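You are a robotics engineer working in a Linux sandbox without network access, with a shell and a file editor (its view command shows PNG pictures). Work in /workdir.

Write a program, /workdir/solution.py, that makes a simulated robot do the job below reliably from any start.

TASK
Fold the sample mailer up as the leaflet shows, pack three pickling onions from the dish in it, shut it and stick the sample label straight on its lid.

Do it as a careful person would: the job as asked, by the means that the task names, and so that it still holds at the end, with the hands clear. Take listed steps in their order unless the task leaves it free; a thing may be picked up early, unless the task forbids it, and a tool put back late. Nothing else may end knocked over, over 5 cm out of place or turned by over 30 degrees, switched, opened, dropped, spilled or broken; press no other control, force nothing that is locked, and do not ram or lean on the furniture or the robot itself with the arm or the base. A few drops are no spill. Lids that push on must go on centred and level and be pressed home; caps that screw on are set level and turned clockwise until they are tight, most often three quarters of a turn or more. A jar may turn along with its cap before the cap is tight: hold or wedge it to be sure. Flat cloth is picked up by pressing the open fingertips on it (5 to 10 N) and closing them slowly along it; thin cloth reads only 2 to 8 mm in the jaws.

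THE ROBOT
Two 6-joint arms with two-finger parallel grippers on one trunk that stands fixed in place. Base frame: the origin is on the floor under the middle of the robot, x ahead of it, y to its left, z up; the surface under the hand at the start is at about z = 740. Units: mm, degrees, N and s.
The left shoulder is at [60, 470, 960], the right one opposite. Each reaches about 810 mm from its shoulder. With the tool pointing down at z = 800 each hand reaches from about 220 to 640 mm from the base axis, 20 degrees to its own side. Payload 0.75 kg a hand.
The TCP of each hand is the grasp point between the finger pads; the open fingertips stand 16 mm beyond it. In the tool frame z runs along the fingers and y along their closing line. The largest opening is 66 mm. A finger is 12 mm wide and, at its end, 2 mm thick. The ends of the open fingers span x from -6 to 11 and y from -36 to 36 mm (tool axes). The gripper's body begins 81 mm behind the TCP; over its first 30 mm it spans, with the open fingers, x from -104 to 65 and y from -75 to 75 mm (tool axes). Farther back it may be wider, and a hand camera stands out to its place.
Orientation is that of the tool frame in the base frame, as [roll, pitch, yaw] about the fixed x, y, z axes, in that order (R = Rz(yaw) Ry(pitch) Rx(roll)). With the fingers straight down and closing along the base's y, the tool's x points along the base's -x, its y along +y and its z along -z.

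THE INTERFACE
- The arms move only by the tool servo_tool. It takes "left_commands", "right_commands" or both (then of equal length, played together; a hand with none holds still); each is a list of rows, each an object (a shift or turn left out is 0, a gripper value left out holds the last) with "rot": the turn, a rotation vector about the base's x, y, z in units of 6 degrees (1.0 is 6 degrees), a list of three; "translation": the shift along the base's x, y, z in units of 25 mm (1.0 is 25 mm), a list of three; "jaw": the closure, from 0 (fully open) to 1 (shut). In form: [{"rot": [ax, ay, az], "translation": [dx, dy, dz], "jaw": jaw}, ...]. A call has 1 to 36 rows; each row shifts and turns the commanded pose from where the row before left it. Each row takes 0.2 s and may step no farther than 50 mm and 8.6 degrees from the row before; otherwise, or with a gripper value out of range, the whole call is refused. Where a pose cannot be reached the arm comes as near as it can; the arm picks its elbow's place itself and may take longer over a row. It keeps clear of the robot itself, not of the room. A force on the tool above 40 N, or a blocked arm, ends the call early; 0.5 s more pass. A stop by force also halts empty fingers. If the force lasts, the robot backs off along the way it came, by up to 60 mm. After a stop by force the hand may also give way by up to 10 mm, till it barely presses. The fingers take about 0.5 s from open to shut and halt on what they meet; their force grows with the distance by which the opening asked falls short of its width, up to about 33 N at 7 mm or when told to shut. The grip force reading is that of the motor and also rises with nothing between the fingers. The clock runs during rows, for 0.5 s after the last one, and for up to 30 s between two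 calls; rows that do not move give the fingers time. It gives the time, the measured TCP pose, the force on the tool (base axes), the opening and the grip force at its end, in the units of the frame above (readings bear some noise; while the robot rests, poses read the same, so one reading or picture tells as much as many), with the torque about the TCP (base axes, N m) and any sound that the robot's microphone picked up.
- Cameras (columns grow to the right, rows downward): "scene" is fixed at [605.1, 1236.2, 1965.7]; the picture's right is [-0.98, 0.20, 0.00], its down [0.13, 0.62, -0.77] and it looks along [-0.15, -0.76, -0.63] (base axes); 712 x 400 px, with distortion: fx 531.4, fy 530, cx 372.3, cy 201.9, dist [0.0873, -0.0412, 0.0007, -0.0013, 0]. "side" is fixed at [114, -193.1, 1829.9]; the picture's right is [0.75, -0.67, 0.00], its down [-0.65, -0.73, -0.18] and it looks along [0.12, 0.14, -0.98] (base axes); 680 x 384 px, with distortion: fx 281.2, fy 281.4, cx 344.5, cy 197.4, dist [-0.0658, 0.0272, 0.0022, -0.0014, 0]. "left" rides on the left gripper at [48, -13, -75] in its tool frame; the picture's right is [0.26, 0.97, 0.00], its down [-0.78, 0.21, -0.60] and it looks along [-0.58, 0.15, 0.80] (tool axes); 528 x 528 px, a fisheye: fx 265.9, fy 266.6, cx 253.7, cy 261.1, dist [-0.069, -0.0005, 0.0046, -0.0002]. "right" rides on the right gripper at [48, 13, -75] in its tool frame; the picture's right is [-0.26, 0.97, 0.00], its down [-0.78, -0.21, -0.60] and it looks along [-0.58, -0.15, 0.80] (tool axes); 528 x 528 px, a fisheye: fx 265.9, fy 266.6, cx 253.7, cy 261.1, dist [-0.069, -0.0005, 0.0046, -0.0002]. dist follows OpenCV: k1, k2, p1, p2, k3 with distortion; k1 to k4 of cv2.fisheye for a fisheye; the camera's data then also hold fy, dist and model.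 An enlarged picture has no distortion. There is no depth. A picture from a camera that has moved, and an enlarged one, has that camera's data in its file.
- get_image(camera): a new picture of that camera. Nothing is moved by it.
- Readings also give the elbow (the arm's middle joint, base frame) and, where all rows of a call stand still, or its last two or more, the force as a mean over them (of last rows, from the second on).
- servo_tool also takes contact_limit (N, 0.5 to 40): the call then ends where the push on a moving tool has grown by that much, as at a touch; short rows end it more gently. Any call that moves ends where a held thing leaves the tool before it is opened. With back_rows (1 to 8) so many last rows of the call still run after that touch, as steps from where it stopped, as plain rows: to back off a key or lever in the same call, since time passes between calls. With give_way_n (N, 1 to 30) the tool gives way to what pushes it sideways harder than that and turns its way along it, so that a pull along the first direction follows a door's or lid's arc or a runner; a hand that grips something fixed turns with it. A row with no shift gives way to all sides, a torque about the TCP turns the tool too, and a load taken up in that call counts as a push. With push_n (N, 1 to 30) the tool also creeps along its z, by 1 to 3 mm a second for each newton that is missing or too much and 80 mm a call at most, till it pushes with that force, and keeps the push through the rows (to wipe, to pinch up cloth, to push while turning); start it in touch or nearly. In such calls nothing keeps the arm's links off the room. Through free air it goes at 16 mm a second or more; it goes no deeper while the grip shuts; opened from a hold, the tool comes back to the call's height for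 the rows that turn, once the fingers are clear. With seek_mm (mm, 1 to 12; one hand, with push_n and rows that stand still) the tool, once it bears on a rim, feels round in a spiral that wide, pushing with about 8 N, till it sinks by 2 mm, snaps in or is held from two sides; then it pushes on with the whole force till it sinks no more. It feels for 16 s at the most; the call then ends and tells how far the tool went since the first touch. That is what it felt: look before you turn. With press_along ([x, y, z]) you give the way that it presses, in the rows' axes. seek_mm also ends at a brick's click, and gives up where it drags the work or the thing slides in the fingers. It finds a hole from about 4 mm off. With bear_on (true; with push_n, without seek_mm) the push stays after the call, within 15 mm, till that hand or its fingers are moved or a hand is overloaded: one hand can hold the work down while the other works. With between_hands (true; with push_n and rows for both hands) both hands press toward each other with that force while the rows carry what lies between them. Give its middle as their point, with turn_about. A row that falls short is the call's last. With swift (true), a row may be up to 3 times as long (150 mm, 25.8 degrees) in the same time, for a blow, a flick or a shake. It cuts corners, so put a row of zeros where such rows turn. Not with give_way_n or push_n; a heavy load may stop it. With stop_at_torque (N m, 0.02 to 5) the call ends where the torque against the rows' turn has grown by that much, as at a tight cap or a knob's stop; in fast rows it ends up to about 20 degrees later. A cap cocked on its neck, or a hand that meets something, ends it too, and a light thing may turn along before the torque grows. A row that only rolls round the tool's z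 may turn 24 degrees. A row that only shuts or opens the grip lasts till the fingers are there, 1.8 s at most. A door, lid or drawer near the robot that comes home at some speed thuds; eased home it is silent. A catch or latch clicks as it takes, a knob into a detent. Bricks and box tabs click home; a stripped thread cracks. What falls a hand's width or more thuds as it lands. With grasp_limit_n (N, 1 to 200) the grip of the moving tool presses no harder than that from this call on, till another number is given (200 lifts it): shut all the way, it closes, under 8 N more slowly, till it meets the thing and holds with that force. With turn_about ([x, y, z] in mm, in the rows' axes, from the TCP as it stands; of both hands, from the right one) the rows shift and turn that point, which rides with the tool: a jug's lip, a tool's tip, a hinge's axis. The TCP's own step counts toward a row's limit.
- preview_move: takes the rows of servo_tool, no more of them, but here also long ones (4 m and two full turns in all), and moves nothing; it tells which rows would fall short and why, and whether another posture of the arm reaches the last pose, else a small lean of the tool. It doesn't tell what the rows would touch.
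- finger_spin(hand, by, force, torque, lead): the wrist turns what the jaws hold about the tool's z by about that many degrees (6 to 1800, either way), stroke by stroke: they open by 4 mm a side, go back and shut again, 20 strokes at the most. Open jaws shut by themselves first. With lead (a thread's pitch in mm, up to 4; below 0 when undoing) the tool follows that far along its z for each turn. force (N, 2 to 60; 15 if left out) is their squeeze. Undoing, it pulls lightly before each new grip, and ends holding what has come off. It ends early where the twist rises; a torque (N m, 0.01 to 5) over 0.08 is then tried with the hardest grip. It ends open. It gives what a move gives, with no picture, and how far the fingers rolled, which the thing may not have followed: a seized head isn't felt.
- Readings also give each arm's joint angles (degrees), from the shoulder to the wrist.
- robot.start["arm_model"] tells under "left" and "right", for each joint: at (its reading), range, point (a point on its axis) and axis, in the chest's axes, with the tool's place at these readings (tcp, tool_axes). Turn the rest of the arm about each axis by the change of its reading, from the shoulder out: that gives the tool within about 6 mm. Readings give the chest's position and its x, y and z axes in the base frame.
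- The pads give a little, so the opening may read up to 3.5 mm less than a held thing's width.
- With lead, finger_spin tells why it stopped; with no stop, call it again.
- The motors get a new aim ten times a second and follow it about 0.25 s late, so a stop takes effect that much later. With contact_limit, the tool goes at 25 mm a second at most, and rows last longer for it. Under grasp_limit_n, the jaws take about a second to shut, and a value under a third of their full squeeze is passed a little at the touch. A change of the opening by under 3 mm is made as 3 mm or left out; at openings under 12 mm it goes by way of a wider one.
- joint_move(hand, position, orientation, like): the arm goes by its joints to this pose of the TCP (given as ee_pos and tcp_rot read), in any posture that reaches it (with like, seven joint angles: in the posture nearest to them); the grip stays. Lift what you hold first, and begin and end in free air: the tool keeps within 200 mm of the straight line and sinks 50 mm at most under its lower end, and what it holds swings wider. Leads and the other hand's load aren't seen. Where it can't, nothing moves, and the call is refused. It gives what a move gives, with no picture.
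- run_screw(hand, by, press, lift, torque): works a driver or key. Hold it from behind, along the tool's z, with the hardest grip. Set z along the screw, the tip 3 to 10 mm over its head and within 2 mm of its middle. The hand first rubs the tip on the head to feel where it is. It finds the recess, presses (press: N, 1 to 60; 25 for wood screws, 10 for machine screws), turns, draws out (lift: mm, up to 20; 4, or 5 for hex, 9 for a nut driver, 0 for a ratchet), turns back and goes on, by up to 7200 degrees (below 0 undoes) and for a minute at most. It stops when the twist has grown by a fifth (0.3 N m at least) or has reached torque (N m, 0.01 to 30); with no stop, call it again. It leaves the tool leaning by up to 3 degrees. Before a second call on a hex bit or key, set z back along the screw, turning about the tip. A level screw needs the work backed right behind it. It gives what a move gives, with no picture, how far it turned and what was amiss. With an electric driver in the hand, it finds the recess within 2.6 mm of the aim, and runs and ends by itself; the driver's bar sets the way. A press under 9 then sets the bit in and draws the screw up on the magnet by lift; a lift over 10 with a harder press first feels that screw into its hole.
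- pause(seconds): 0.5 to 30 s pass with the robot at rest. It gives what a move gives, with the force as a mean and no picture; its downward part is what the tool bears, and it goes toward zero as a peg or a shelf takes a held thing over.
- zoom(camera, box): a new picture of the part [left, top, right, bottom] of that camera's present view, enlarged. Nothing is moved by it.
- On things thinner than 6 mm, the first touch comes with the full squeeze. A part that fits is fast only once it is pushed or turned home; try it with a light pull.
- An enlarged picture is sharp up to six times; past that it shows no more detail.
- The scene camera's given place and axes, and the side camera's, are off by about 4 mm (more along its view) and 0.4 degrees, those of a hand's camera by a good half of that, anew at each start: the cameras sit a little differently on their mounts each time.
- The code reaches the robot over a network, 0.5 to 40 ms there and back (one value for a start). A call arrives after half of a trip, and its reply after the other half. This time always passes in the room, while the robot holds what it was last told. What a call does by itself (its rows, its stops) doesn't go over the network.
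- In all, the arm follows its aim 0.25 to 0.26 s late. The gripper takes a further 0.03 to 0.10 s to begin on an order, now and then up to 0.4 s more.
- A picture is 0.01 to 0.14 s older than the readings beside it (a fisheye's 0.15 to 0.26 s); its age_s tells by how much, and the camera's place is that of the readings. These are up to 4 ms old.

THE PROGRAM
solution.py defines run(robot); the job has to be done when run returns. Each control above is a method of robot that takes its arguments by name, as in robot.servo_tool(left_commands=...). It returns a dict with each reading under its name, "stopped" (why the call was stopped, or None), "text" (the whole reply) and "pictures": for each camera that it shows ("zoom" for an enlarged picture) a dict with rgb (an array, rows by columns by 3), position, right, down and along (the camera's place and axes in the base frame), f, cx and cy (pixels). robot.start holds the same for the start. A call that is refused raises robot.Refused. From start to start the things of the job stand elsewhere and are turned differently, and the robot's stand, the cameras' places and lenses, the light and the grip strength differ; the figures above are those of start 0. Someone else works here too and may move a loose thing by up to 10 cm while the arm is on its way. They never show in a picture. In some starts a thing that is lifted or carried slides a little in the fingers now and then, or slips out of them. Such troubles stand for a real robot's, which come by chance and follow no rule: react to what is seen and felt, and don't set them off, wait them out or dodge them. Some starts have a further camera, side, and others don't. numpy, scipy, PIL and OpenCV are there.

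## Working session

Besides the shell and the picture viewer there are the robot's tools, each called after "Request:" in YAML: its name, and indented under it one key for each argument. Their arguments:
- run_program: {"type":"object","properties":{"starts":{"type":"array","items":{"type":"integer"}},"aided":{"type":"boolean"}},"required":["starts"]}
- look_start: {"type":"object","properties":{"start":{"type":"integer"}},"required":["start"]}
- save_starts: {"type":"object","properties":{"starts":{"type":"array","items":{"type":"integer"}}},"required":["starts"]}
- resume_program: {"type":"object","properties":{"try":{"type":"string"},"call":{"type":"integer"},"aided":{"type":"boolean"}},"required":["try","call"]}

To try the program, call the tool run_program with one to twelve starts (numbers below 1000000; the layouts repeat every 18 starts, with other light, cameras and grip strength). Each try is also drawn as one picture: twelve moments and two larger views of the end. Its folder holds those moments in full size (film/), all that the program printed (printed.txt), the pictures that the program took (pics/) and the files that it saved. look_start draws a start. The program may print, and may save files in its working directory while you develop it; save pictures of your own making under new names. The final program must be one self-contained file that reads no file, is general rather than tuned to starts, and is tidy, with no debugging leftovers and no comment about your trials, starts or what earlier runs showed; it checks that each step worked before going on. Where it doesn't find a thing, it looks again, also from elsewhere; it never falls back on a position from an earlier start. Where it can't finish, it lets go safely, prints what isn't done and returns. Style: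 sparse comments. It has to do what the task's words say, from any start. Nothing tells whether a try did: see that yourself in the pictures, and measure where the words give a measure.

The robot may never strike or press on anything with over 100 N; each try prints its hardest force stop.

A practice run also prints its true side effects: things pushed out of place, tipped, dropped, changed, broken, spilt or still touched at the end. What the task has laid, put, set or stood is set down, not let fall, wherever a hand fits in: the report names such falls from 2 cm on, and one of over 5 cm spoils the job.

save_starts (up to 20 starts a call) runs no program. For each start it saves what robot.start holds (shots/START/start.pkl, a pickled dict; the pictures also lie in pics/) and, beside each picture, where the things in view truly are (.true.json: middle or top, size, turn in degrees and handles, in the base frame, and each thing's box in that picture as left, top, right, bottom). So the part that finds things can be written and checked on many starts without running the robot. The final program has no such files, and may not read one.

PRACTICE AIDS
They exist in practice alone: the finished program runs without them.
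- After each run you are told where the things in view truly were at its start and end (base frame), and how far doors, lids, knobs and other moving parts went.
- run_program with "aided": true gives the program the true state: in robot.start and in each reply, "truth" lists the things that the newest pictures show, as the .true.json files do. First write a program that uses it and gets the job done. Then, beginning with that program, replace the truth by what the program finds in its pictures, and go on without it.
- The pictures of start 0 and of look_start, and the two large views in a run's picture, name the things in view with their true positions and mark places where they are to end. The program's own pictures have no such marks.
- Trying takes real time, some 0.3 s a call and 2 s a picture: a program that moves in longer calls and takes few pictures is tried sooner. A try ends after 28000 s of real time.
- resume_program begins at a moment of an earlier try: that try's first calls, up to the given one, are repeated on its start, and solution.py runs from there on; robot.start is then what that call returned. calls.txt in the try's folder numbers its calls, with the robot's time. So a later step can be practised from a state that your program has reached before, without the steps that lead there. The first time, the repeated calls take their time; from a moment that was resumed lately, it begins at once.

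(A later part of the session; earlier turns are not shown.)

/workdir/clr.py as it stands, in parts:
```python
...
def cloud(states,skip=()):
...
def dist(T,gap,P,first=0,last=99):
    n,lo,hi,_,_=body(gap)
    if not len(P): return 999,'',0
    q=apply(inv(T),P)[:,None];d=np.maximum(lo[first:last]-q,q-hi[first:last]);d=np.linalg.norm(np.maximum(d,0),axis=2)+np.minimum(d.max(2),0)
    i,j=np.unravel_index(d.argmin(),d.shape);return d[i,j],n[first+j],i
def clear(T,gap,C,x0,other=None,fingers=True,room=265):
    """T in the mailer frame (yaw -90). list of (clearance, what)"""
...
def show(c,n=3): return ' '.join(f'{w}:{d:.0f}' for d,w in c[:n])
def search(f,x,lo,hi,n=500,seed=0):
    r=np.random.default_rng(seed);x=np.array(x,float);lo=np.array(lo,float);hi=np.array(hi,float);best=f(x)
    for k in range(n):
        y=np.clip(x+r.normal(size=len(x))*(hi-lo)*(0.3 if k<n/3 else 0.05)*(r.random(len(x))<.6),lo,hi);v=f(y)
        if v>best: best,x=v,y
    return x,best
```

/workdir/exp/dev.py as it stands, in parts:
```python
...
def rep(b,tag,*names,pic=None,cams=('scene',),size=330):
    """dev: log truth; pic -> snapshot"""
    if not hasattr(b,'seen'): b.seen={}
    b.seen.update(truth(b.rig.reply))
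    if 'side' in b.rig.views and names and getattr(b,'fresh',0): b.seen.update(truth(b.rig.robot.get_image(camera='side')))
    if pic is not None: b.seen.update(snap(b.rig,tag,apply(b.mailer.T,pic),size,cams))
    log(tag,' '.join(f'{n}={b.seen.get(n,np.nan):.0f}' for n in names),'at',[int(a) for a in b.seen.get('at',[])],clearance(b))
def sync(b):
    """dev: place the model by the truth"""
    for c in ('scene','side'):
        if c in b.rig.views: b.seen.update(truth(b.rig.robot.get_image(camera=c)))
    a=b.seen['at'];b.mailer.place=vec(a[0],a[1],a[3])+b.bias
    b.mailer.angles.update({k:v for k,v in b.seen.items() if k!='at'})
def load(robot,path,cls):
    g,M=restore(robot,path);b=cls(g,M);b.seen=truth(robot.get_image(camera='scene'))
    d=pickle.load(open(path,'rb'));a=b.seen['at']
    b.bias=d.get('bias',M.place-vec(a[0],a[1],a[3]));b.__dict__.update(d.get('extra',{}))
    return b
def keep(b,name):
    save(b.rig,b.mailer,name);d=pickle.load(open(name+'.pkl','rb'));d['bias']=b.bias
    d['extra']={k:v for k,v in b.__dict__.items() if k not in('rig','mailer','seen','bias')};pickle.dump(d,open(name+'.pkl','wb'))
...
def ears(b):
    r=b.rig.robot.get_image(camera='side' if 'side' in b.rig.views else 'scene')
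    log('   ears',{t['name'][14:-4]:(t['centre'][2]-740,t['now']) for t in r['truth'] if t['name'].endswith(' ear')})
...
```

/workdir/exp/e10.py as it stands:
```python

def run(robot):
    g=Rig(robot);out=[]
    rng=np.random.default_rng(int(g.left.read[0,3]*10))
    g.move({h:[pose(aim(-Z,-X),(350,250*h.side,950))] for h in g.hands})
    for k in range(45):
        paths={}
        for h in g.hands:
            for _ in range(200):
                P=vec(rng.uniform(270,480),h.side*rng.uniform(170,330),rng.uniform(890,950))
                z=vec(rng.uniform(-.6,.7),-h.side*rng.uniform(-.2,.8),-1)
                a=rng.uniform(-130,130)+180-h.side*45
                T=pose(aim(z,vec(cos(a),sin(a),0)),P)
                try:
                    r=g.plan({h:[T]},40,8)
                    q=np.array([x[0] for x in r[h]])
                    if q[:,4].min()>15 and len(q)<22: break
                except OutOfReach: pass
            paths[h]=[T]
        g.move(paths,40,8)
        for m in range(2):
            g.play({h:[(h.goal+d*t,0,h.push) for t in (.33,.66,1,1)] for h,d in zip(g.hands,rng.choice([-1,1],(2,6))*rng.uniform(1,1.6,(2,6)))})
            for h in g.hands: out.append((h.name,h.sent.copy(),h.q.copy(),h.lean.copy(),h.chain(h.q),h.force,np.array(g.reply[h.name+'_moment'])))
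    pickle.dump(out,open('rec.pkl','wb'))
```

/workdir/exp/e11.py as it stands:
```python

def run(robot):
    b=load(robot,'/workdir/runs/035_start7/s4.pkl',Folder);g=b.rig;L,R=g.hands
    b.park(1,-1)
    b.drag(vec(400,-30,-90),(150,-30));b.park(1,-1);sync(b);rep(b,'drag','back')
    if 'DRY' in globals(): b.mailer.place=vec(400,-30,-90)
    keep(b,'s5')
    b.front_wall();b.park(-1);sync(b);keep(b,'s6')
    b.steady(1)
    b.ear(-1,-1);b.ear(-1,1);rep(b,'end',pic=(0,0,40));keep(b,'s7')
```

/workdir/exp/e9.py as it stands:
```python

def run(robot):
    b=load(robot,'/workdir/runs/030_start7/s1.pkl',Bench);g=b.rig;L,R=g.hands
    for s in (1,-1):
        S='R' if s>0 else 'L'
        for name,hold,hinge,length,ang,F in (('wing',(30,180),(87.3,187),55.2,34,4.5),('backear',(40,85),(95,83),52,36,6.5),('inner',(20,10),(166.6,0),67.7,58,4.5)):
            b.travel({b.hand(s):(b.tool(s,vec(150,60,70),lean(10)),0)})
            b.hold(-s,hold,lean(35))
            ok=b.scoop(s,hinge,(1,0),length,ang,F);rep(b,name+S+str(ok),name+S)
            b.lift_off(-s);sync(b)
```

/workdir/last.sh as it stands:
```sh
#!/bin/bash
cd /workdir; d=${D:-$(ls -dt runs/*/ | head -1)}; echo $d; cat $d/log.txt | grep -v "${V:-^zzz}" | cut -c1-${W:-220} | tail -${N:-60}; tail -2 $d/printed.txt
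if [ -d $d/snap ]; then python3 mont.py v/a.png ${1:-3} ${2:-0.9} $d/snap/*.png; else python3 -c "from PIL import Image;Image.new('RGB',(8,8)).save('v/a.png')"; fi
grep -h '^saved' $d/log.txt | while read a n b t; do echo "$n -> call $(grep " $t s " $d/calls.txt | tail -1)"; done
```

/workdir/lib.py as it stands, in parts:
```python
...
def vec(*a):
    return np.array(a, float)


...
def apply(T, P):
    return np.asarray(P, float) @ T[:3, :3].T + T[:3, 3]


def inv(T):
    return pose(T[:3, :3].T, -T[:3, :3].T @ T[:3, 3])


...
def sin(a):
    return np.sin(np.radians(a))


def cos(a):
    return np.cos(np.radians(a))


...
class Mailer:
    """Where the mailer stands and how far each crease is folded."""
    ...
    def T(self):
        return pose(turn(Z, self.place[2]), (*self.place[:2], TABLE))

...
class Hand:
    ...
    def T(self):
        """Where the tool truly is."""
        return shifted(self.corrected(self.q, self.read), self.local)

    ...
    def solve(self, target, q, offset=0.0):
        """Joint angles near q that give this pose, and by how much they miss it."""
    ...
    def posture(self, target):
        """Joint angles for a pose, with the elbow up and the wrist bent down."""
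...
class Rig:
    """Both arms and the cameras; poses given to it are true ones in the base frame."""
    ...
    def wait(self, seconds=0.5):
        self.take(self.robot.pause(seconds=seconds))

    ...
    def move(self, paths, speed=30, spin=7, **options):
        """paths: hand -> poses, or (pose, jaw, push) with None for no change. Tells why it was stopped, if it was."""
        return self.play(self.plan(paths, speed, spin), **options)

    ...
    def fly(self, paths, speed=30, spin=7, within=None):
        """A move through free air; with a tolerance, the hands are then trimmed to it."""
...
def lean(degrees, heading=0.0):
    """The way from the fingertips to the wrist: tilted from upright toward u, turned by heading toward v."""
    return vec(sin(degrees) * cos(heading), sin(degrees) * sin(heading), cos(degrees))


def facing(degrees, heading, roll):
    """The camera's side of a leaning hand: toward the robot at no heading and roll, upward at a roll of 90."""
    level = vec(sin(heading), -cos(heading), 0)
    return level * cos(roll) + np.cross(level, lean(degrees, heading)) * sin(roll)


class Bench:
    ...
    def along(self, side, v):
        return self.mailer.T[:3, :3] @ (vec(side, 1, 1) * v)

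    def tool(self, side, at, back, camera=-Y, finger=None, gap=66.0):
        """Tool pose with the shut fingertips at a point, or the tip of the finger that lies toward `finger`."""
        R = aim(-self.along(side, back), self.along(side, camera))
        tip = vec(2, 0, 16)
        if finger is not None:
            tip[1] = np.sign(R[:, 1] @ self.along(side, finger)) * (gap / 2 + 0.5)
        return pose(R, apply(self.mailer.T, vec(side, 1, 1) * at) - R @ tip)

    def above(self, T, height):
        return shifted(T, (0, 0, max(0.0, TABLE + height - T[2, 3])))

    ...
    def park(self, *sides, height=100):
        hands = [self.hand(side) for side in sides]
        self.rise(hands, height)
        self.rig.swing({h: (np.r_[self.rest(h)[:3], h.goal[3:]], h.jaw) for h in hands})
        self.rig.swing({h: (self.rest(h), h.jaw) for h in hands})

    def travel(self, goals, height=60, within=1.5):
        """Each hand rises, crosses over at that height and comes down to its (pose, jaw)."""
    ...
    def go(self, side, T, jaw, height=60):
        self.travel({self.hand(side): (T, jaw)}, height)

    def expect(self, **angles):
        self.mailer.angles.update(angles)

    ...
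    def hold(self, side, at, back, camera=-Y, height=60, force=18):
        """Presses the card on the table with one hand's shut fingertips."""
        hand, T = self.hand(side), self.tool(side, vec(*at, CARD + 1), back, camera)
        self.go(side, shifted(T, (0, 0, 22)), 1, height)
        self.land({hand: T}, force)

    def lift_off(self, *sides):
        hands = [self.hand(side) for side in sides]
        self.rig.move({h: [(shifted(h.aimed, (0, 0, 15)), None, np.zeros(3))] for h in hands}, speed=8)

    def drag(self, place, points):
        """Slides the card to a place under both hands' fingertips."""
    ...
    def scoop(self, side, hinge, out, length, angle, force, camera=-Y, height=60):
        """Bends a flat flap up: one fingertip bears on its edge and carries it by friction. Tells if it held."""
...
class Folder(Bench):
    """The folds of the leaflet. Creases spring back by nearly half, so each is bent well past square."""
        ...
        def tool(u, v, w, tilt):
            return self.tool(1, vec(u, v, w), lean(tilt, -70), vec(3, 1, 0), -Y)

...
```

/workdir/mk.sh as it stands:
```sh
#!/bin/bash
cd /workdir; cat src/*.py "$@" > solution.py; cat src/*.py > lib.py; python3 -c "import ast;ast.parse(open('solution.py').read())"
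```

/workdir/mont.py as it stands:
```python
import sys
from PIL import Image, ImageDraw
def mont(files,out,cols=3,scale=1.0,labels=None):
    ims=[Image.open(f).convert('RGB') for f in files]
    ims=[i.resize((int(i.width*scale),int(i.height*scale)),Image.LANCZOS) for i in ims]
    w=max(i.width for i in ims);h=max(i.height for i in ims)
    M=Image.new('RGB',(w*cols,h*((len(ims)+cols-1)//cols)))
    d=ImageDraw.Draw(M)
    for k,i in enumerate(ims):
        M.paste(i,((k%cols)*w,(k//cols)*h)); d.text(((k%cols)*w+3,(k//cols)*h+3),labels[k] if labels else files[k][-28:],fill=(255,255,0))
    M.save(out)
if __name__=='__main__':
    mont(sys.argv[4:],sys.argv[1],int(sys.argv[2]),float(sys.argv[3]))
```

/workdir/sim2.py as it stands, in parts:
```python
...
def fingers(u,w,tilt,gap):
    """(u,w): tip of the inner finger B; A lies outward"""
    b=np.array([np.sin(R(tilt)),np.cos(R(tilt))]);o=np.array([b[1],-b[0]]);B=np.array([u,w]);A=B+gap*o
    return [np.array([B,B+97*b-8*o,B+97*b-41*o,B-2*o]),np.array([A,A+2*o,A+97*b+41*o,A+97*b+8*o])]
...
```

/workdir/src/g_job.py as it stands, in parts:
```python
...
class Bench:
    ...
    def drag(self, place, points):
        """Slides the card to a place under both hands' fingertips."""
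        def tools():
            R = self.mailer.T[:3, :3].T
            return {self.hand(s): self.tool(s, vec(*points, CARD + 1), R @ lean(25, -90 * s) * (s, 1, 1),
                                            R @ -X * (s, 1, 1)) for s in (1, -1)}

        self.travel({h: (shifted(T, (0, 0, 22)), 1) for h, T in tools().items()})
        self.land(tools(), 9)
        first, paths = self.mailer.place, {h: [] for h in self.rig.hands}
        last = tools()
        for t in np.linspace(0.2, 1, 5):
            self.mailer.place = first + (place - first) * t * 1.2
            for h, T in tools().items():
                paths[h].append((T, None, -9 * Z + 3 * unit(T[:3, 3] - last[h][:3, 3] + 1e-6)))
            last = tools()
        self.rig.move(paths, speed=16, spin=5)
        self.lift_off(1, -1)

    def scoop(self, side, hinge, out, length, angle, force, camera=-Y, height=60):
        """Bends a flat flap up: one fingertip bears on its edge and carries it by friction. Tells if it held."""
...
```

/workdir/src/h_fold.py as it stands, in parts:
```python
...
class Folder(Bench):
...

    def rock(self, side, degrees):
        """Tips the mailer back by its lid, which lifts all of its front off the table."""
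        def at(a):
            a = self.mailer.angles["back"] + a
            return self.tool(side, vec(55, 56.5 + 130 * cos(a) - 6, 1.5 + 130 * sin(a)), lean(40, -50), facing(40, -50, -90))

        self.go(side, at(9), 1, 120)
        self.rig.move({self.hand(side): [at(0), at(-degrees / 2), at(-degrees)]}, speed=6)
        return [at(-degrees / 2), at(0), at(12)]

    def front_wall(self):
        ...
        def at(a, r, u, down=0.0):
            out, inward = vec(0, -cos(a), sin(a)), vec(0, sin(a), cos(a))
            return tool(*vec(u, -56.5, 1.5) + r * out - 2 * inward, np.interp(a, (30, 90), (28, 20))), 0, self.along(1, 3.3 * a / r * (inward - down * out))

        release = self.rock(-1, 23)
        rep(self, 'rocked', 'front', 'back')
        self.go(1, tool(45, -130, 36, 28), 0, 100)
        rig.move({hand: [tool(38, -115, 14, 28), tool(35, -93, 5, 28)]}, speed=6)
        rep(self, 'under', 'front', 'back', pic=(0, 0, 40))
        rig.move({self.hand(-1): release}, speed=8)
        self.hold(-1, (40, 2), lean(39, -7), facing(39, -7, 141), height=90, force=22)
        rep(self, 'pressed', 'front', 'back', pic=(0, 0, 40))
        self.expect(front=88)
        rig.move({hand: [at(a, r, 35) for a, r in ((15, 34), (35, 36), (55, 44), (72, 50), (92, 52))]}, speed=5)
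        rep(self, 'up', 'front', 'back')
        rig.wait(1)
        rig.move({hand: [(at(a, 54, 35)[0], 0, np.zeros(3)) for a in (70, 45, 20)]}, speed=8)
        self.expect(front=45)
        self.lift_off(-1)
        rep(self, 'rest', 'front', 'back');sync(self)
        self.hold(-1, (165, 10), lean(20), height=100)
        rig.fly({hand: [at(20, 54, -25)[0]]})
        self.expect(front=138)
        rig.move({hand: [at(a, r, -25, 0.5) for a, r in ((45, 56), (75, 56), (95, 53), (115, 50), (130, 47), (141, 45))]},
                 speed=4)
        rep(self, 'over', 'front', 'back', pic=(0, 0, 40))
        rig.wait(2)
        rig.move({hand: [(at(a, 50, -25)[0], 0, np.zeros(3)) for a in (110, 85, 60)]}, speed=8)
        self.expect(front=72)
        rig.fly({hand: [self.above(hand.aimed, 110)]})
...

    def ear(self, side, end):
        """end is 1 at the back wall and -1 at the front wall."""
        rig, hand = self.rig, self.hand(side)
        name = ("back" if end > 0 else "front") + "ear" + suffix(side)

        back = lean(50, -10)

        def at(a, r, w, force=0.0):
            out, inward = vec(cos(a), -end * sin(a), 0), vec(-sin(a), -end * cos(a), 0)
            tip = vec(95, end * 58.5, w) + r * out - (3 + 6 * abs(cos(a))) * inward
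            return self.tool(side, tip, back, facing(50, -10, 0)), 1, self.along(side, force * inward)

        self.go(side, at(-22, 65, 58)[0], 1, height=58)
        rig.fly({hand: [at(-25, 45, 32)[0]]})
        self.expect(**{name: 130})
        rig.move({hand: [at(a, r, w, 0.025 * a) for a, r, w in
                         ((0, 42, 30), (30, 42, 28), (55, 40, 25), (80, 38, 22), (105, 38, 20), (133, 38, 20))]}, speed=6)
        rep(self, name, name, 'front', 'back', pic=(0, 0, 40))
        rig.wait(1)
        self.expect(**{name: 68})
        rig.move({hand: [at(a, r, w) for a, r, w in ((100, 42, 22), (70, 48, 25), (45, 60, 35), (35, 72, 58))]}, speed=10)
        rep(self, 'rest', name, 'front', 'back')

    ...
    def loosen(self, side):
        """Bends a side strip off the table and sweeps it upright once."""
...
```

```bash
cd /workdir; cat > exp/e24.py <<'E'

def run(robot):
    b=load(robot,'/workdir/runs/086_start7/s12.pkl',Folder);g=b.rig;L,R=g.hands;b.fresh=1
    b.ear(1,-1);b.ear(1,1);ears(b);keep(b,'s12b')
    b.loosen(1);ears(b)
E
sed -i "s/rep(self, name, name, 'front', 'back', pic=(0, 0, 40))/rep(self, name, name, 'front', 'back')/" src/h_fold.py
./mk.sh exp/dev.py exp/e24.py;  SYNC="dict(innerR=30)" ANG="dict(back=88,front=88,outerL=90,topL=90,innerL=90)" LIM=4 python3 dry.py | grep '!\|FAIL' | grep -v fing-
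```

```text
  ! ear>go>travel>swing 938 r:feeder -1
  ! loosen>scoop>land 958 r:feeder 3
FAIL TypeError("'NoneType' object is not iterable")
```

Request:
resume_program:
  try: "086_start7"
  call: 395
  aided: true

```text
start 7: the program ran to its end; ended at 642 s after 62 calls; force stops 0; side effects: ship box left side is still touched; ship box left inner is still touched; picture: runs/087_start7/film.png
truly, at the start (base frame, mm): sample mailer middle [338.0, -23.0, 741.0], turned -60.0 degrees; pickling onion middle [272.0, 278.0, 764.0], turned -90.0 degrees; sample mailer inside top [341.0, -21.0, 743.0], turned -60.0 degrees; pickling onion middle [348.0, 272.0, 765.0], turned -90.0 degrees; pickling onion middle [424.0, 277.0, 763.0], turned -90.0 degrees; sample label middle [338.0, -425.0, 815.0], turned -69.0 degrees; sample mailer front wall middle [261.0, -67.0, 741.0], turned to 0.0 degrees (shut 90.0, open 0.0); sample mailer right outer wall middle [403.0, -136.0, 741.0], turned to -0.0 degrees (shut 90.0, open 0.0); sample mailer right front ear middle [322.0, -170.0, 741.0], turned to -0.0 degrees (shut 90.0, open 0.0); dish middle [348.0, 277.0, 749.0], turned -90.0 degrees; sample mailer right wall top middle [421.0, -167.0, 741.0], turned to 0.0 degrees (shut 90.0, open 0.0); sample mailer left back ear middle [353.0, 125.0, 741.0], turned to 0.0 degrees (shut 90.0, open 0.0); sample mailer left lid wing middle [435.0, 162.0, 741.0], turned to 0.0 degrees (shut 90.0, open 0.0); sample mailer back wall middle [415.0, 22.0, 741.0], turned to -0.0 degrees (shut 90.0, open 0.0); sample mailer right back ear middle [473.0, -83.0, 741.0], turned to 0.0 degrees (shut 90.0, open 0.0); sample mailer right inner wall middle [439.0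, -198.0, 741.0], turned to 0.0 degrees (shut 90.0, open 0.0)
truly, at the end (base frame, mm): sample mailer middle [403.0, 57.0, 742.0], turned -89.0 degrees; pickling onion middle [272.0, 278.0, 764.0], turned -90.0 degrees; sample mailer inside top [407.0, 57.0, 743.0], turned -89.0 degrees; pickling onion middle [350.0, 256.0, 761.0], turned -105.0 degrees; pickling onion middle [424.0, 277.0, 763.0], turned -90.0 degrees; sample label middle [338.0, -425.0, 815.0], turned -69.0 degrees; sample mailer left outer wall middle [401.0, 156.0, 774.0], turned to 89.9 degrees (shut 90.0, open 0.0); sample mailer left inner wall middle [401.0, 149.0, 774.0], turned to 87.3 degrees (shut 90.0, open 0.0); sample mailer left wall top middle [401.0, 152.0, 806.0], turned to 93.2 degrees (shut 90.0, open 0.0); sample mailer left front ear middle [369.0, 152.0, 774.0], turned to 89.5 degrees (shut 90.0, open 0.0); sample mailer left back ear middle [434.0, 153.0, 774.0], turned to 89.5 degrees (shut 90.0, open 0.0); sample mailer left lid wing middle [462.0, 170.0, 861.0], turned to -0.4 degrees (shut 90.0, open 0.0); sample mailer front wall middle [346.0, 56.0, 774.0], turned to 87.9 degrees (shut 90.0, open 0.0); sample mailer back wall middle [461.0, 58.0, 774.0], turned to 87.8 degrees (shut 90.0, open 0.0); sample mailer right lid wing middle [462.0, -52.0, 862.0], turned to 12.9 degrees (shut 90.0, open 0.0); sample mailer lid middle [465.0, 59.0, 862.0], turned to -0.1 degrees (shut 90.0, open 0.0)
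truly, parts that move: sample mailer front wall turns from 90 (shut) to 0 (open) degrees: 0 at the start, 0 to 87.9 on the way, 87.9 at the end; sample mailer right outer wall turns from 90 (shut) to 0 (open) degrees: -0 at the start, -0 to 16.7 on the way, 16.7 at the end; sample mailer right front ear turns from 90 (shut) to 0 (open) degrees: -0 at the start, -0 to 151.8 on the way, 83.7 at the end; sample mailer right wall top turns from 90 (shut) to 0 (open) degrees: 0 at the start, 0 to 28.1 on the way, 25.7 at the end; sample mailer left back ear turns from 90 (shut) to 0 (open) degrees: 0 at the start, 0 to 90 on the way, 89.5 at the end; sample mailer left lid wing turns from 90 (shut) to 0 (open) degrees: 0 at the start, -0.4 to 0 on the way, -0.4 at the end; sample mailer back wall turns from 90 (shut) to 0 (open) degrees: -0 at the start, -0 to 87.8 on the way, 87.8 at the end; sample mailer right back ear turns from 90 (shut) to 0 (open) degrees: 0 at the start, 0 to 130 on the way, 72.7 at the end
```

```bash
cd /workdir; W=130 N=70 ./last.sh 4 0.7
```

```text
runs/087_start7/
frontearR frontearR=152 front=88 back=88 at [402, 56, 741, -90, 0] 
rest frontearR=84 front=88 back=88 at [401, 56, 742, -90, 0] 
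backearR backearR=130 front=88 back=88 at [401, 56, 742, -90, 0] r:rail-wingR 7
rest backearR=73 front=88 back=88 at [402, 56, 742, -90, 0] 
   ears {'left front': (34.0, 89.6), 'left back': (34.0, 89.6), 'right back': (34.0, 72.7)}
saved s12b t 599.4
   touch right [4.3 3.  2.  2. ] xy [ 0.2 -0.5] [-8.3 -7.8  9.6]
    edge err [-2.1 -4.2 -0.4] w 65.9 g 0.5 [401, 56, 741, -90, 0] outerL=90 innerL=88 topL=93
    seat err [-0.7  0.4  2.4] w 61.8 g 3.3 [403, 57, 742, -89, 0] outerL=90 innerL=88 topL=93
    top 49 True err [5.6 2.5 0.7] w 49.2 g 2.7 [404, 57, 741, -89, 0] outerL=90 innerL=87 topL=93 innerR=14 topR=14 outerR=2
    top err [-0.   0.7  0.7] w 0.4 g 0.1 [404, 57, 741, -89, 0] outerL=90 innerL=87 topL=93 innerR=68 topR=28
rest outerR=0 topR=11 innerR=30 at [404, 57, 741, -89, 0] 
swept outerR=-0 topR=11 innerR=30 at [404, 57, 741, -89, 0] 
swept outerR=2 topR=13 innerR=36 at [404, 57, 742, -89, 0] 
swept outerR=11 topR=16 innerR=38 at [404, 57, 743, -89, 1] 
swept outerR=17 topR=20 innerR=47 at [404, 57, 744, -89, 1] 
swept outerR=17 topR=26 innerR=61 at [404, 57, 744, -89, 1] 
swept outerR=17 topR=26 innerR=61 at [404, 57, 742, -89, 0] 
swept outerR=17 topR=26 innerR=61 at [404, 57, 742, -89, 0] 
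rest outerR=17 topR=26 innerR=61 at [403, 57, 742, -89, 0] 
   ears {'left front': (34.0, 89.5), 'left back': (34.0, 89.5)}
s12b -> call 418 599.4 s get_image
```

```bash
cd /workdir; cat > exp/e25.py <<'E'

def run(robot):
    b=load(robot,'/workdir/runs/044_start7/s6.pkl',Folder);g=b.rig;L,R=g.hands;b.fresh=1;sync(b)
    b.hold(-1,(165,10),lean(20),height=100)
    def at(a,r,f=0):
        out,inward=vec(0,-cos(a),sin(a)),vec(0,sin(a),cos(a))
        tilt=np.interp(a,(70,120,160),(42,25,12))
        return b.tool(1,vec(15,-56.5,1.5)+r*out-3*inward,lean(tilt,-70),vec(3,1,0)),1,b.along(1,f*inward)
    b.go(1,at(55,56)[0],1,100)
    for top,f in ((150,3),(160,5),(168,8)):
        g.move({R:[at(a,r,f*a/top) for a,r in ((75,54),(95,53),(115,51),(130,50),(top,50))]},speed=5)
        g.wait(1);rep(b,'over %d %d err %s'%(top,f,b.mailer.T[:3,:3].T@(R.T-R.aimed)[:3,3]),'front',pic=(0,0,30),size=220)
        g.move({R:[at(a,54) for a in (130,110,85,55)]},speed=8);rep(b,'rest','front')
        g.wait(25);rep(b,'later','front')
E
./mk.sh exp/dev.py exp/e25.py; sed -i 's/^S.Bench.touch=.*/S.Bench.touch=lambda self,goals,force:(self.rig.move({h:[T] for h,T in goals.items()}),[0]*len(goals))[1]/' dry.py; LIM=4 python3 dry.py | grep '!\|FAIL' | grep -v fing-
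```

```text
(no output)
```

Request:
resume_program:
  try: "044_start7"
  call: 180
  aided: true

```text
start 7: the program ran to its end; ended at 380 s after 39 calls; force stops 0; side effects: ship box left roll is still touched; picture: runs/088_start7/film.png
truly, at the start (base frame, mm): sample mailer middle [338.0, -23.0, 741.0], turned -60.0 degrees; pickling onion middle [272.0, 278.0, 764.0], turned -90.0 degrees; sample mailer inside top [341.0, -21.0, 743.0], turned -60.0 degrees; pickling onion middle [348.0, 272.0, 765.0], turned -90.0 degrees; pickling onion middle [424.0, 277.0, 763.0], turned -90.0 degrees; sample label middle [338.0, -425.0, 815.0], turned -69.0 degrees; sample mailer front wall middle [261.0, -67.0, 741.0], turned to 0.0 degrees (shut 90.0, open 0.0); sample mailer right outer wall middle [403.0, -136.0, 741.0], turned to -0.0 degrees (shut 90.0, open 0.0); sample mailer right front ear middle [322.0, -170.0, 741.0], turned to -0.0 degrees (shut 90.0, open 0.0); dish middle [348.0, 277.0, 749.0], turned -90.0 degrees; sample mailer right wall top middle [421.0, -167.0, 741.0], turned to 0.0 degrees (shut 90.0, open 0.0); sample mailer left back ear middle [353.0, 125.0, 741.0], turned to 0.0 degrees (shut 90.0, open 0.0); sample mailer left lid wing middle [435.0, 162.0, 741.0], turned to 0.0 degrees (shut 90.0, open 0.0); sample mailer back wall middle [415.0, 22.0, 741.0], turned to -0.0 degrees (shut 90.0, open 0.0); sample mailer right back ear middle [473.0, -83.0, 741.0], turned to 0.0 degrees (shut 90.0, open 0.0); sample mailer right inner wall middle [439.0, -198.0, 741.0], turned to 0.0 degrees (shut 90.0, open 0.0)
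truly, at the end (base frame, mm): sample mailer middle [436.0, -25.0, 742.0], turned -78.0 degrees; pickling onion middle [272.0, 278.0, 764.0], turned -90.0 degrees; sample mailer inside top [440.0, -24.0, 743.0], turned -78.0 degrees; pickling onion middle [348.0, 272.0, 765.0], turned -90.0 degrees; pickling onion middle [424.0, 277.0, 763.0], turned -90.0 degrees; sample label middle [338.0, -425.0, 815.0], turned -69.0 degrees; sample mailer left wall top middle [402.0, 138.0, 741.0], turned to 0.7 degrees (shut 90.0, open 0.0); sample mailer left inner wall middle [394.0, 173.0, 742.0], turned to 1.0 degrees (shut 90.0, open 0.0); sample mailer left outer wall middle [409.0, 103.0, 741.0], turned to -0.1 degrees (shut 90.0, open 0.0); sample mailer front wall middle [380.0, -37.0, 774.0], turned to 88.1 degrees (shut 90.0, open 0.0); sample mailer left back ear middle [479.0, 107.0, 770.0], turned to -1.0 degrees (shut 90.0, open 0.0); sample mailer left front ear middle [349.0, 79.0, 772.0], turned to -14.0 degrees (shut 90.0, open 0.0); sample mailer right front ear middle [399.0, -155.0, 772.0], turned to -14.0 degrees (shut 90.0, open 0.0); sample mailer left lid wing middle [515.0, 105.0, 852.0], turned to -0.4 degrees (shut 90.0, open 0.0); dish middle [348.0, 277.0, 749.0], turned -90.0 degrees; sample mailer right outer wall middle [463.0, -153.0, 742.0], turned to 0.2 degrees (shut 90.0, open 0.0)
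truly, parts that move: sample mailer front wall turns from 90 (shut) to 0 (open) degrees: 0 at the start, 0 to 150.6 on the way, 88.1 at the end; sample mailer right outer wall turns from 90 (shut) to 0 (open) degrees: -0 at the start, -0.1 to 0.8 on the way, 0.2 at the end; sample mailer right front ear turns from 90 (shut) to 0 (open) degrees: -0 at the start, -32.6 to 0.3 on the way, -14 at the end; sample mailer right wall top turns from 90 (shut) to 0 (open) degrees: 0 at the start, 0 to 0.9 on the way, 0.6 at the end; sample mailer left back ear turns from 90 (shut) to 0 (open) degrees: 0 at the start, -3.2 to 0.1 on the way, -1 at the end; sample mailer left lid wing turns from 90 (shut) to 0 (open) degrees: 0 at the start, -1 to 0.2 on the way, -0.4 at the end; sample mailer back wall turns from 90 (shut) to 0 (open) degrees: -0 at the start, -0 to 93.4 on the way, 67.1 at the end; sample mailer right back ear turns from 90 (shut) to 0 (open) degrees: 0 at the start, -3.2 to 0.1 on the way, -1 at the end
```

```bash
cd /workdir; W=130 N=70 ./last.sh 3 0.6
```

```text
runs/088_start7/
   touch left [ 8.3  0.5  0.2 -0.  -0.1] xy [ 1.1 -1.3] [-7.9  6.4 13.7]
over 150 3 err [-0.4 -0.4  3.9] front=144 at [425, -29, 741, -82, 0] 
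rest front=83 at [425, -29, 742, -82, 0] 
later front=83 at [425, -29, 742, -82, 0] 
over 160 5 err [1.5 4.3 8.3] front=149 at [431, -27, 741, -80, 0] 
rest front=86 at [431, -27, 742, -80, 0] 
later front=86 at [430, -27, 742, -80, 0] 
over 168 8 err [ 4.6  6.4 11.1] front=151 at [436, -25, 741, -78, 0] 
rest front=88 at [436, -25, 742, -78, 0] 
later front=88 at [436, -25, 742, -78, 0] 
```

View /workdir/v/a.png

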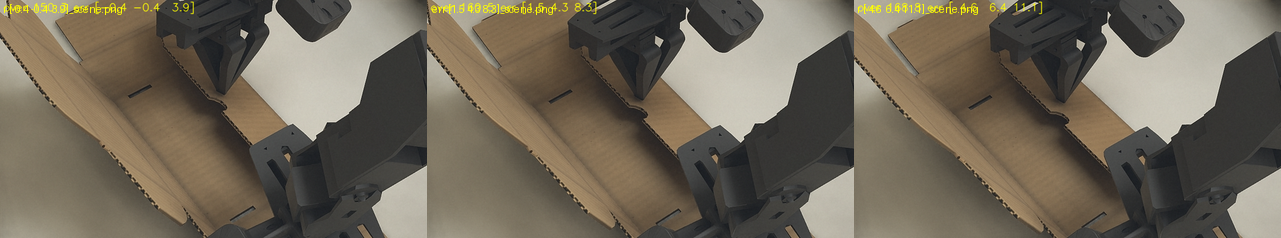

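```bash
cd /workdir; cat > t.py <<'E'
from clr import *
import pickle
class FR: start=pickle.load(open('shots/7/start.pkl','rb'))
import lib;lib.heard=lambda r:None
g=Rig(FR);B=[Folder(g,Mailer(295,y,-90)) for y in (-70,40)]
prev=None
for a in (40,60,85,110,130,150):
    C=cloud([dict(back=max(a,50),wingR=12)]);r=54
    def mk(b,x):
        u,tilt,hd,roll=x
        return b.tool(1,vec(u,56.5+r*cos(a)+3*sin(a),1.5+r*sin(a)-3*cos(a)),lean(tilt,hd),facing(tilt,hd,roll))
    def f(x,say=0):
        T=inv(B[0].mailer.T)@mk(B[0],x);c=clear(T,0,C,295,fingers=False)
        d,p,i=dist(T,0,C[0],8);c.append((d+8,p+C[1][i]))
        for b in B:
            try: q=g.right.posture(mk(b,x))
            except Failed: return -99
            c+=[(abs(q[4])-15,'q6'),(170-abs(q[5]),'q7'),((q[2]-20)/2,'q4')]
        c.sort()
        if say: print(a,x,show(c,5),q)
        return min(c[0][0],14)+.1*min(c[1][0],14)-(0 if prev is None else .03*np.abs(x-prev).sum())-.06*x[0]
    x,v=search(f,prev if prev is not None else (80,60,8,0),(50,10,-20,-100),(86,75,50,100),300,0);f(x,1);prev=x
E
python3 t.py
```

```text
40 [ 83.   58.8  -0.6 -57.7] f3+wingR:8 feeder:9 rail-wingR:15 table:21 q6:29 [  36.1   43.2  103.6  101.7   44.5 -108.8]
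60 [ 76.6  61.8 -20.  -57.9] f4-wingR:8 feeder:17 q6:24 rail-wingR:26 table:28 [  44.8   37.9  116.2  143.6   39.3 -130.9]
85 [ 74.9  61.8 -20.  -49.7] f2-wingR:8 rail-wingR:9 feeder:23 q6:25 q6:36 [  47.5   35.3  119.8  147.9   39.5 -125. ]
110 [ 50.   62.2  35.9 -49.9] f2+lid:14 rail-wingR:24 q4:30 table:36 q4:39 [ 38.3  52.1  80.3  70.   70.  -88.2]
130 [ 50.   62.2  35.9 -49.9] f2+lid:18 cam-backearR:24 table:27 q4:32 feeder:35 [ 39.6  51.4  84.1  71.9  68.2 -91. ]
150 [ 50.   61.5  35.9 -49.9] cam-backearR:15 table:15 f2-back:19 feeder:31 q4:33 [ 40.7  51.7  86.6  73.2  66.1 -93.4]
```

```bash
cd /workdir; grep -h 'drag' exp/e9.py exp/e10.py exp/e11.py 2>/dev/null | cut -c1-200; python3 - <<'E'
s=open('src/h_fold.py').read()
s=s.replace('''    def rock(self''','''    def back_wall(self):
        """Lifts the lid by its right wing, then turns lid and back wall over between the open fingers."""
        rig, hand = self.rig, self.hand(1)

        def at(a, r, u, roll, heading=0.0, force=0.0):
            out, inward = vec(0, cos(a), sin(a)), vec(0, -sin(a), cos(a))
            T = self.tool(1, vec(u, 56.5, 1.5) + r * out - 2 * inward, lean(58, heading),
                          vec(0, -cos(roll), -sin(roll)), vec(0, sin(roll), -cos(roll)))
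            return T, 0, self.along(1, force * inward)

        self.travel({hand: (self.tool(1, vec(150, 60, 70), lean(10)), 0)})
        self.hold(-1, (30, 180), lean(35), force=14)
        self.scoop(1, (87.3, 187), (1, 0), 55.2, 30, 4.5)
        rep(self, 'scoop', 'wingR', 'lid')
        self.lift_off(-1)
        sync(self)
        self.hold(-1, (51, -12), lean(46, -15), facing(46, -15, 12))
        self.go(1, at(3, 130, 160, 0)[0], 0)
        rig.move({hand: [at(1.5, 130, 150, 0), at(1.5, 130, 130, 0), at(4, 130, 110, 0)]}, speed=6)
        rig.move({hand: [at(12, 128, 95, 10), at(25, 125, 82, 25), at(45, 120, 75, 45, 5), at(70, 115, 70, 70, 10),
                         at(98, 110, 70, 90, 12)]}, speed=6, spin=4)
        rep(self, 'up', 'wingR', 'lid', 'back')
        self.expect(back=50)
        rig.move({hand: [at(70, 115, 70, 70, 10), at(45, 125, 70, 50, 5)]}, speed=8)
        self.lift_off(-1)
        sync(self)
        self.hold(-1, (165, 20), lean(30))
        self.expect(back=145)
        rig.move({hand: [at(70, 110, 70, 70, 10), at(95, 96, 70, 90, 12), at(120, 84, 72, 100, 12, 1), at(140, 74, 76, 100, 12, 3),
                         at(154, 69, 78, 100, 12, 5)]}, speed=6, spin=4)
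        rig.wait(1)
        rep(self, 'over', 'wingR', 'backearR', 'lid', 'back', pic=(50, 0, 40))
        self.expect(back=87)
        rig.move({hand: [at(120, 84, 70, 100, 12), at(95, 92, 70, 90, 12), at(80, 100, 70, 85, 10)]}, speed=8)
        rig.move({hand: [at(75, 110, 175, 85, 10)]}, speed=12)
        self.lift_off(-1)
        sync(self)
        rep(self, 'rest', 'wingR', 'backearR', 'lid', 'back')

    def rock(self''')
i=s.index("        rig.fly({hand: [at(20, 54, -25)[0]]})");j=s.index("    def ear(")
s=s[:i]+'''
        def press(a, r, force=0.0):
            out, inward = vec(0, -cos(a), sin(a)), vec(0, sin(a), cos(a))
            T = self.tool(1, vec(-25, -56.5, 1.5) + r * out - 3 * inward, lean(np.interp(a, (70, 120, 160), (42, 25, 12)), -70), vec(3, 1, 0))
            return T, 1, self.along(1, force * (inward - 0.3 * out))

        rig.fly({hand: [at(20, 54, -25)[0]]})
        self.expect(front=138)
        rig.move({hand: [at(a, r, -25, 0.5) for a, r in ((45, 56), (75, 56), (95, 53), (115, 50))]
                  + [press(135, 50, 4), press(162, 50, 6)]}, speed=4)
        rig.wait(1)
        rep(self, 'over', 'front', 'back', pic=(0, 0, 40))
        self.expect(front=87)
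        rig.move({hand: [press(a, 54) for a in (130, 110, 85, 60)]}, speed=8)
        rig.fly({hand: [self.above(hand.aimed, 110)]})
        sync(self)
        rep(self, 'rest', 'front', 'back')

'''+s[j:]
s=s.replace("rep(self, 'under', 'front', 'back', pic=(0, 0, 40))","rep(self, 'under', 'front', 'back')").replace("rep(self, 'pressed', 'front', 'back', pic=(0, 0, 40))","rep(self, 'pressed', 'front', 'back')")
s=s.replace("(105, 38, 20), (133, 38, 20))]","(105, 38, 20), (130, 38, 20), (143 + 9 * end, 38, 20))]")
s=s.replace("self.expect(**{name: 68})","self.expect(**{name: 84})").replace("((100, 42, 22), (70, 48, 25)","((125, 40, 20), (100, 42, 22), (70, 48, 25)")
open('src/h_fold.py','w').write(s)
E
cat > exp/e26.py <<'E'

def run(robot):
    b=load(robot,'/workdir/runs/018_start7/s0.pkl',Folder);g=b.rig;L,R=g.hands;b.fresh=1
    b.drag(vec(295,-30,-90),(112,88));sync(b);rep(b,'drag')
    b.back_wall();keep(b,'s4')
    b.park(1,-1)
    b.drag(vec(400,-45,-90),(150,-10));sync(b);rep(b,'drag','back');keep(b,'s5')
    b.front_wall();b.park(-1);sync(b);keep(b,'s6')
E
./mk.sh exp/dev.py exp/e26.py; LIM=4 python3 dry.py | grep '!\|FAIL' | grep -v 'fing-[a-zA-Z]* -*[0-9]*$'
```

```text
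    b.drag(vec(400,-30,-90),(150,-30));b.park(1,-1);sync(b);rep(b,'drag','back')
  ! back_wall>go>travel>swing 895 r:feeder -2
FAIL OutOfReach("the right hand can't reach [ 247. -126.  795.] ([  40.   29.  137.  116.   51. -176.])")
```

```bash
cd /workdir; cat > t.py <<'E'
from clr import *
import pickle
class FR: start=pickle.load(open('shots/7/start.pkl','rb'))
import lib;lib.heard=lambda r:None
g=Rig(FR);h=g.right;print(h.range.T)
C=cloud([dict(back=150,wingR=12)])
for tilt,hd,roll in ((58,12,100),(58,25,100),(58,35,100),(50,25,100),(50,35,105),(45,35,110),(58,12,88)):
  out=[]
  for x0,y0,yaw in ((295,-30,-90),(285,-70,-95),(285,30,-95),(310,-30,-85)):
    b=Folder(g,Mailer(x0,y0,yaw));a,r,u=154,69,78
    T=b.tool(1,vec(u,56.5+r*cos(a)+2*sin(a),1.5+r*sin(a)-2*cos(a)),lean(tilt,hd),vec(0,-cos(roll),-sin(roll)),vec(0,sin(roll),-cos(roll)))
    h.range[5]=(-250,250)
    q,m=h.solve(T,vec(40,30,130,110,50,-160));out.append(int(q[5]))
  T=inv(b.mailer.T)@T
  print(tilt,hd,roll,out,show(clear(T,66,C,295,fingers=False),2),dist(T,66,C[0],4)[:2],apply(T,[(2,33.5,16),(2,-33.5,16)]).round().tolist())
E
python3 t.py
```

```text
[[-175. -104.    2. -175. -105. -175.]
 [ 175.   70.  178.  175.  126.  175.]]
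58 12 100 [-174, -184, -174, -168] feeder:9 table:17 (np.float64(-1.585689409557716), 'f4+') [[98.0, -67.0, 22.0], [78.0, -5.0, 34.0]]
58 25 100 [-165, -175, -164, -160] feeder:10 table:17 (np.float64(-2.5349223553211715), 'f2+') [[112.0, -62.0, 23.0], [78.0, -5.0, 34.0]]
58 35 100 [-160, -168, -157, -156] feeder:11 table:18 (np.float64(-1.5064252515592784), 'f1+') [[121.0, -56.0, 25.0], [78.0, -5.0, 34.0]]
50 25 100 [-159, -168, -155, -154] feeder:25 table:33 (np.float64(-2.8792285864242615), 'f2+') [[113.0, -61.0, 24.0], [78.0, -5.0, 34.0]]
50 35 105 [-159, -167, -154, -156] feeder:22 table:31 (np.float64(-0.06984934960380151), 'f1+') [[124.0, -52.0, 21.0], [78.0, -5.0, 34.0]]
45 35 110 [-159, -167, -153, -157] feeder:24 table:39 (np.float64(2.3971228137965266), 'f2+') [[127.0, -48.0, 18.0], [78.0, -5.0, 34.0]]
58 12 88 [-159, -169, -158, -153] feeder:21 platform:22 (np.float64(-5.304557582042733), 'f3+') [[91.0, -70.0, 36.0], [78.0, -5.0, 34.0]]
```

```bash
cd /workdir; python3 - <<'E'
s=open('src/h_fold.py').read()
s=s.replace("def at(a, r, u, roll, heading=0.0, force=0.0):","def at(a, r, u, roll, heading=0.0, tilt=58.0, force=0.0):").replace("lean(58, heading)","lean(tilt, heading)")
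s=s.replace('''at(120, 84, 72, 100, 12, 1), at(140, 74, 76, 100, 12, 3),
                         at(154, 69, 78, 100, 12, 5)]''','''at(120, 84, 72, 100, 25, 52, 1),
                         at(140, 74, 76, 106, 33, 47, 3), at(154, 69, 78, 110, 35, 45, 5)]''')
s=s.replace("[at(120, 84, 70, 100, 12), at(95, 92","[at(140, 74, 76, 106, 33, 47), at(120, 84, 72, 100, 25, 52), at(95, 92")
open('src/h_fold.py','w').write(s)
s=open('src/g_job.py').read()
s=s.replace("        self.lift_off(1, -1)\n","        self.lift_off(1, -1)\n        self.mailer.place = place\n")
open('src/g_job.py','w').write(s)
E
./mk.sh exp/dev.py exp/e26.py; LIM=4 python3 dry.py | grep '!\|FAIL' | grep -v 'fing-[a-zA-Z]* -*[0-9]*$'
```

```text
  ! back_wall>go>travel>swing 896 r:feeder -2
  ! front_wall 941 r:platform 3
  ! front_wall>hold>go>travel>swing 944 l:cam-wingL 4
  ! front_wall>hold>go>travel 944 l:cam-wingL 1
  ! front_wall 968 r:platform -5
```

Request:
resume_program:
  try: "018_start7"
  call: 21
  aided: true

```text
start 7: the program ran to its end; ended at 271 s after 192 calls; force stops 0; side effects: none; picture: runs/089_start7/film.png
truly, at the start (base frame, mm): sample mailer middle [338.0, -23.0, 741.0], turned -60.0 degrees; pickling onion middle [272.0, 278.0, 764.0], turned -90.0 degrees; sample mailer inside top [341.0, -21.0, 743.0], turned -60.0 degrees; pickling onion middle [348.0, 272.0, 765.0], turned -90.0 degrees; pickling onion middle [424.0, 277.0, 763.0], turned -90.0 degrees; sample label middle [338.0, -425.0, 815.0], turned -69.0 degrees; sample mailer front wall middle [261.0, -67.0, 741.0], turned to 0.0 degrees (shut 90.0, open 0.0); sample mailer right outer wall middle [403.0, -136.0, 741.0], turned to -0.0 degrees (shut 90.0, open 0.0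); sample mailer right front ear middle [322.0, -170.0, 741.0], turned to -0.0 degrees (shut 90.0, open 0.0); dish middle [348.0, 277.0, 749.0], turned -90.0 degrees; sample mailer right wall top middle [421.0, -167.0, 741.0], turned to 0.0 degrees (shut 90.0, open 0.0); sample mailer left back ear middle [353.0, 125.0, 741.0], turned to 0.0 degrees (shut 90.0, open 0.0); sample mailer left lid wing middle [435.0, 162.0, 741.0], turned to 0.0 degrees (shut 90.0, open 0.0); sample mailer back wall middle [415.0, 22.0, 741.0], turned to -0.0 degrees (shut 90.0, open 0.0); sample mailer right back ear middle [473.0, -83.0, 741.0], turned to 0.0 degrees (shut 90.0, open 0.0); sample mailer right inner wall middle [439.0, -198.0, 741.0], turned to 0.0 degrees (shut 90.0, open 0.0)
truly, at the end (base frame, mm): sample mailer middle [441.0, -43.0, 742.0], turned -88.0 degrees; pickling onion middle [272.0, 278.0, 764.0], turned -90.0 degrees; sample mailer inside top [445.0, -43.0, 743.0], turned -88.0 degrees; pickling onion middle [348.0, 272.0, 765.0], turned -90.0 degrees; pickling onion middle [424.0, 277.0, 763.0], turned -90.0 degrees; sample label middle [338.0, -425.0, 815.0], turned -69.0 degrees; sample mailer front wall middle [363.0, -46.0, 765.0], turned to 47.9 degrees (shut 90.0, open 0.0); sample mailer left front ear middle [360.0, 74.0, 765.0], turned to -0.2 degrees (shut 90.0, open 0.0); sample mailer left inner wall middle [435.0, 159.0, 742.0], turned to 1.0 degrees (shut 90.0, open 0.0); sample mailer left wall top middle [436.0, 124.0, 742.0], turned to -0.3 degrees (shut 90.0, open 0.0); dish middle [348.0, 277.0, 749.0], turned -90.0 degrees; sample mailer right front ear middle [367.0, -166.0, 765.0], turned to -0.0 degrees (shut 90.0, open 0.0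); sample mailer left outer wall middle [437.0, 88.0, 742.0], turned to 0.0 degrees (shut 90.0, open 0.0); sample mailer left back ear middle [511.0, 79.0, 767.0], turned to -5.0 degrees (shut 90.0, open 0.0); sample mailer left lid wing middle [556.0, 71.0, 845.0], turned to 0.2 degrees (shut 90.0, open 0.0); sample mailer back wall middle [514.0, -41.0, 770.0], turned to 59.3 degrees (shut 90.0, open 0.0)
truly, parts that move: sample mailer front wall turns from 90 (shut) to 0 (open) degrees: 0 at the start, 0 to 71.4 on the way, 47.9 at the end; sample mailer right outer wall turns from 90 (shut) to 0 (open) degrees: -0 at the start, -0.2 to 0.1 on the way, -0 at the end; sample mailer right front ear turns from 90 (shut) to 0 (open) degrees: -0 at the start, -0 to 0.1 on the way, -0 at the end; sample mailer right wall top turns from 90 (shut) to 0 (open) degrees: 0 at the start, 0 to 0.8 on the way, 0.6 at the end; sample mailer left back ear turns from 90 (shut) to 0 (open) degrees: 0 at the start, -21.8 to 0.1 on the way, -5 at the end; sample mailer left lid wing turns from 90 (shut) to 0 (open) degrees: 0 at the start, 0 to 0.2 on the way, 0.2 at the end; sample mailer back wall turns from 90 (shut) to 0 (open) degrees: -0 at the start, -0 to 94.3 on the way, 59.3 at the end; sample mailer right back ear turns from 90 (shut) to 0 (open) degrees: 0 at the start, -21.8 to 0.1 on the way, -4.4 at the end
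```

```bash
cd /workdir; V=touch W=130 N=70 ./last.sh 3 0.6
```

```text
runs/089_start7/
drag  at [303, -41, 741, -86, 0] 
    edge err [ 4.9 -0.4 -0.4] w 65.9 g 1.2 [302, -41, 742, -86, 0] 
    seat err [-1.  -2.7  0.1] w 57.7 g 3.0 [302, -40, 742, -85, 0] 
    top 48 False err [-13.7  -9.4  -0.6] w 39.2 g 0.0 [303, -40, 742, -85, 0] wingR=6
scoop wingR=6 lid=0 at [303, -40, 742, -85, 0] 
up wingR=10 lid=6 back=94 at [301, -36, 741, -84, 0] 
over wingR=7 backearR=-22 lid=1 back=47 at [298, -33, 741, -85, 0] 
rest wingR=9 backearR=-8 lid=1 back=47 at [295, -29, 742, -85, 0] 
saved s4 t 150.6
drag back=47 at [407, -49, 742, -90, 0] 
saved s5 t 172.6
rocked front=0 back=45 at [425, -49, 757, -97, 16] 
under front=0 back=46 at [426, -49, 758, -97, 17] 
pressed front=12 back=56 at [435, -51, 741, -92, 0] 
up front=71 back=56 at [435, -51, 741, -92, 0] 
rest front=36 back=57 at [430, -46, 741, -92, 0] 
over front=63 back=58 at [444, -47, 742, -89, 0] hands 35
rest front=48 back=58 at [444, -47, 742, -89, 0] 
saved s6 t 271.0
s4 -> call 121 150.6 s get_image
s5 -> call 137 172.6 s servo_tool
s6 -> call 211 271.0 s servo_tool
```

View /workdir/v/a.png

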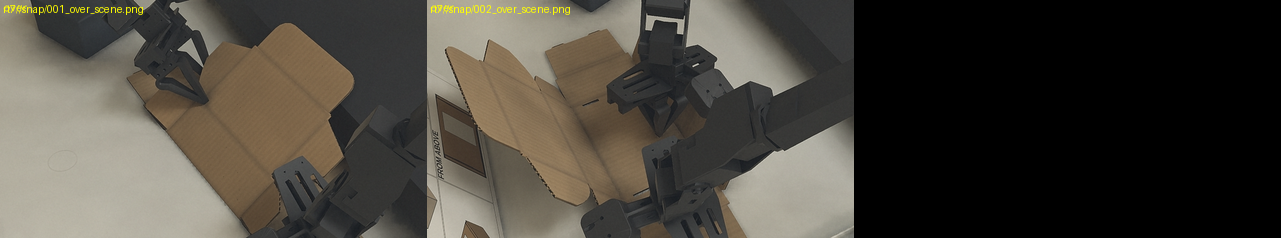

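```bash
cd /workdir; python3 - <<'E'
import json,glob
for k in range(18):
    d=json.load(open(f'shots/{k}/pics/000_scene.true.json'))
    if k==0: print(type(d),list(d)[:5] if isinstance(d,dict) else d[0])
    break
E
python3 - <<'E'
import pickle
d=pickle.load(open('/workdir/shots/3/start.pkl','rb'));print([k for k in d if not k.startswith(('left','right'))]);print({k:(v if k!='rgb' else v.shape) for k,v in d['pictures']['scene'].items()})
E
python3 mont.py v/a.png 4 0.55 shots/{1,2,3,4,5,6,8,9,10,11,12,13}/pics/000_scene.png; ls shots/*/pics/000_side.png | wc -l
```

```text
<class 'dict'> ['time_s', 'things']
['stopped', 'text', 'time', 'chest position', 'chest axes', 'pictures', 'arm_model']
{'position': array([-220.1,  508.3, 1540. ]), 'right': array([-0.7621, -0.6475,  0.    ]), 'down': array([-0.4285,  0.5043, -0.7497]), 'along': array([ 0.4854, -0.5713, -0.6618]), 'f': 466.0, 'cx': 372.3, 'cy': 201.9, 'fy': 464.8, 'dist': array([ 0.0873, -0.0412,  0.0007, -0.0013,  0.    ]), 'model': 'radial', 'age_s': 0.075, 'rgb': (400, 712, 3)}
18
```

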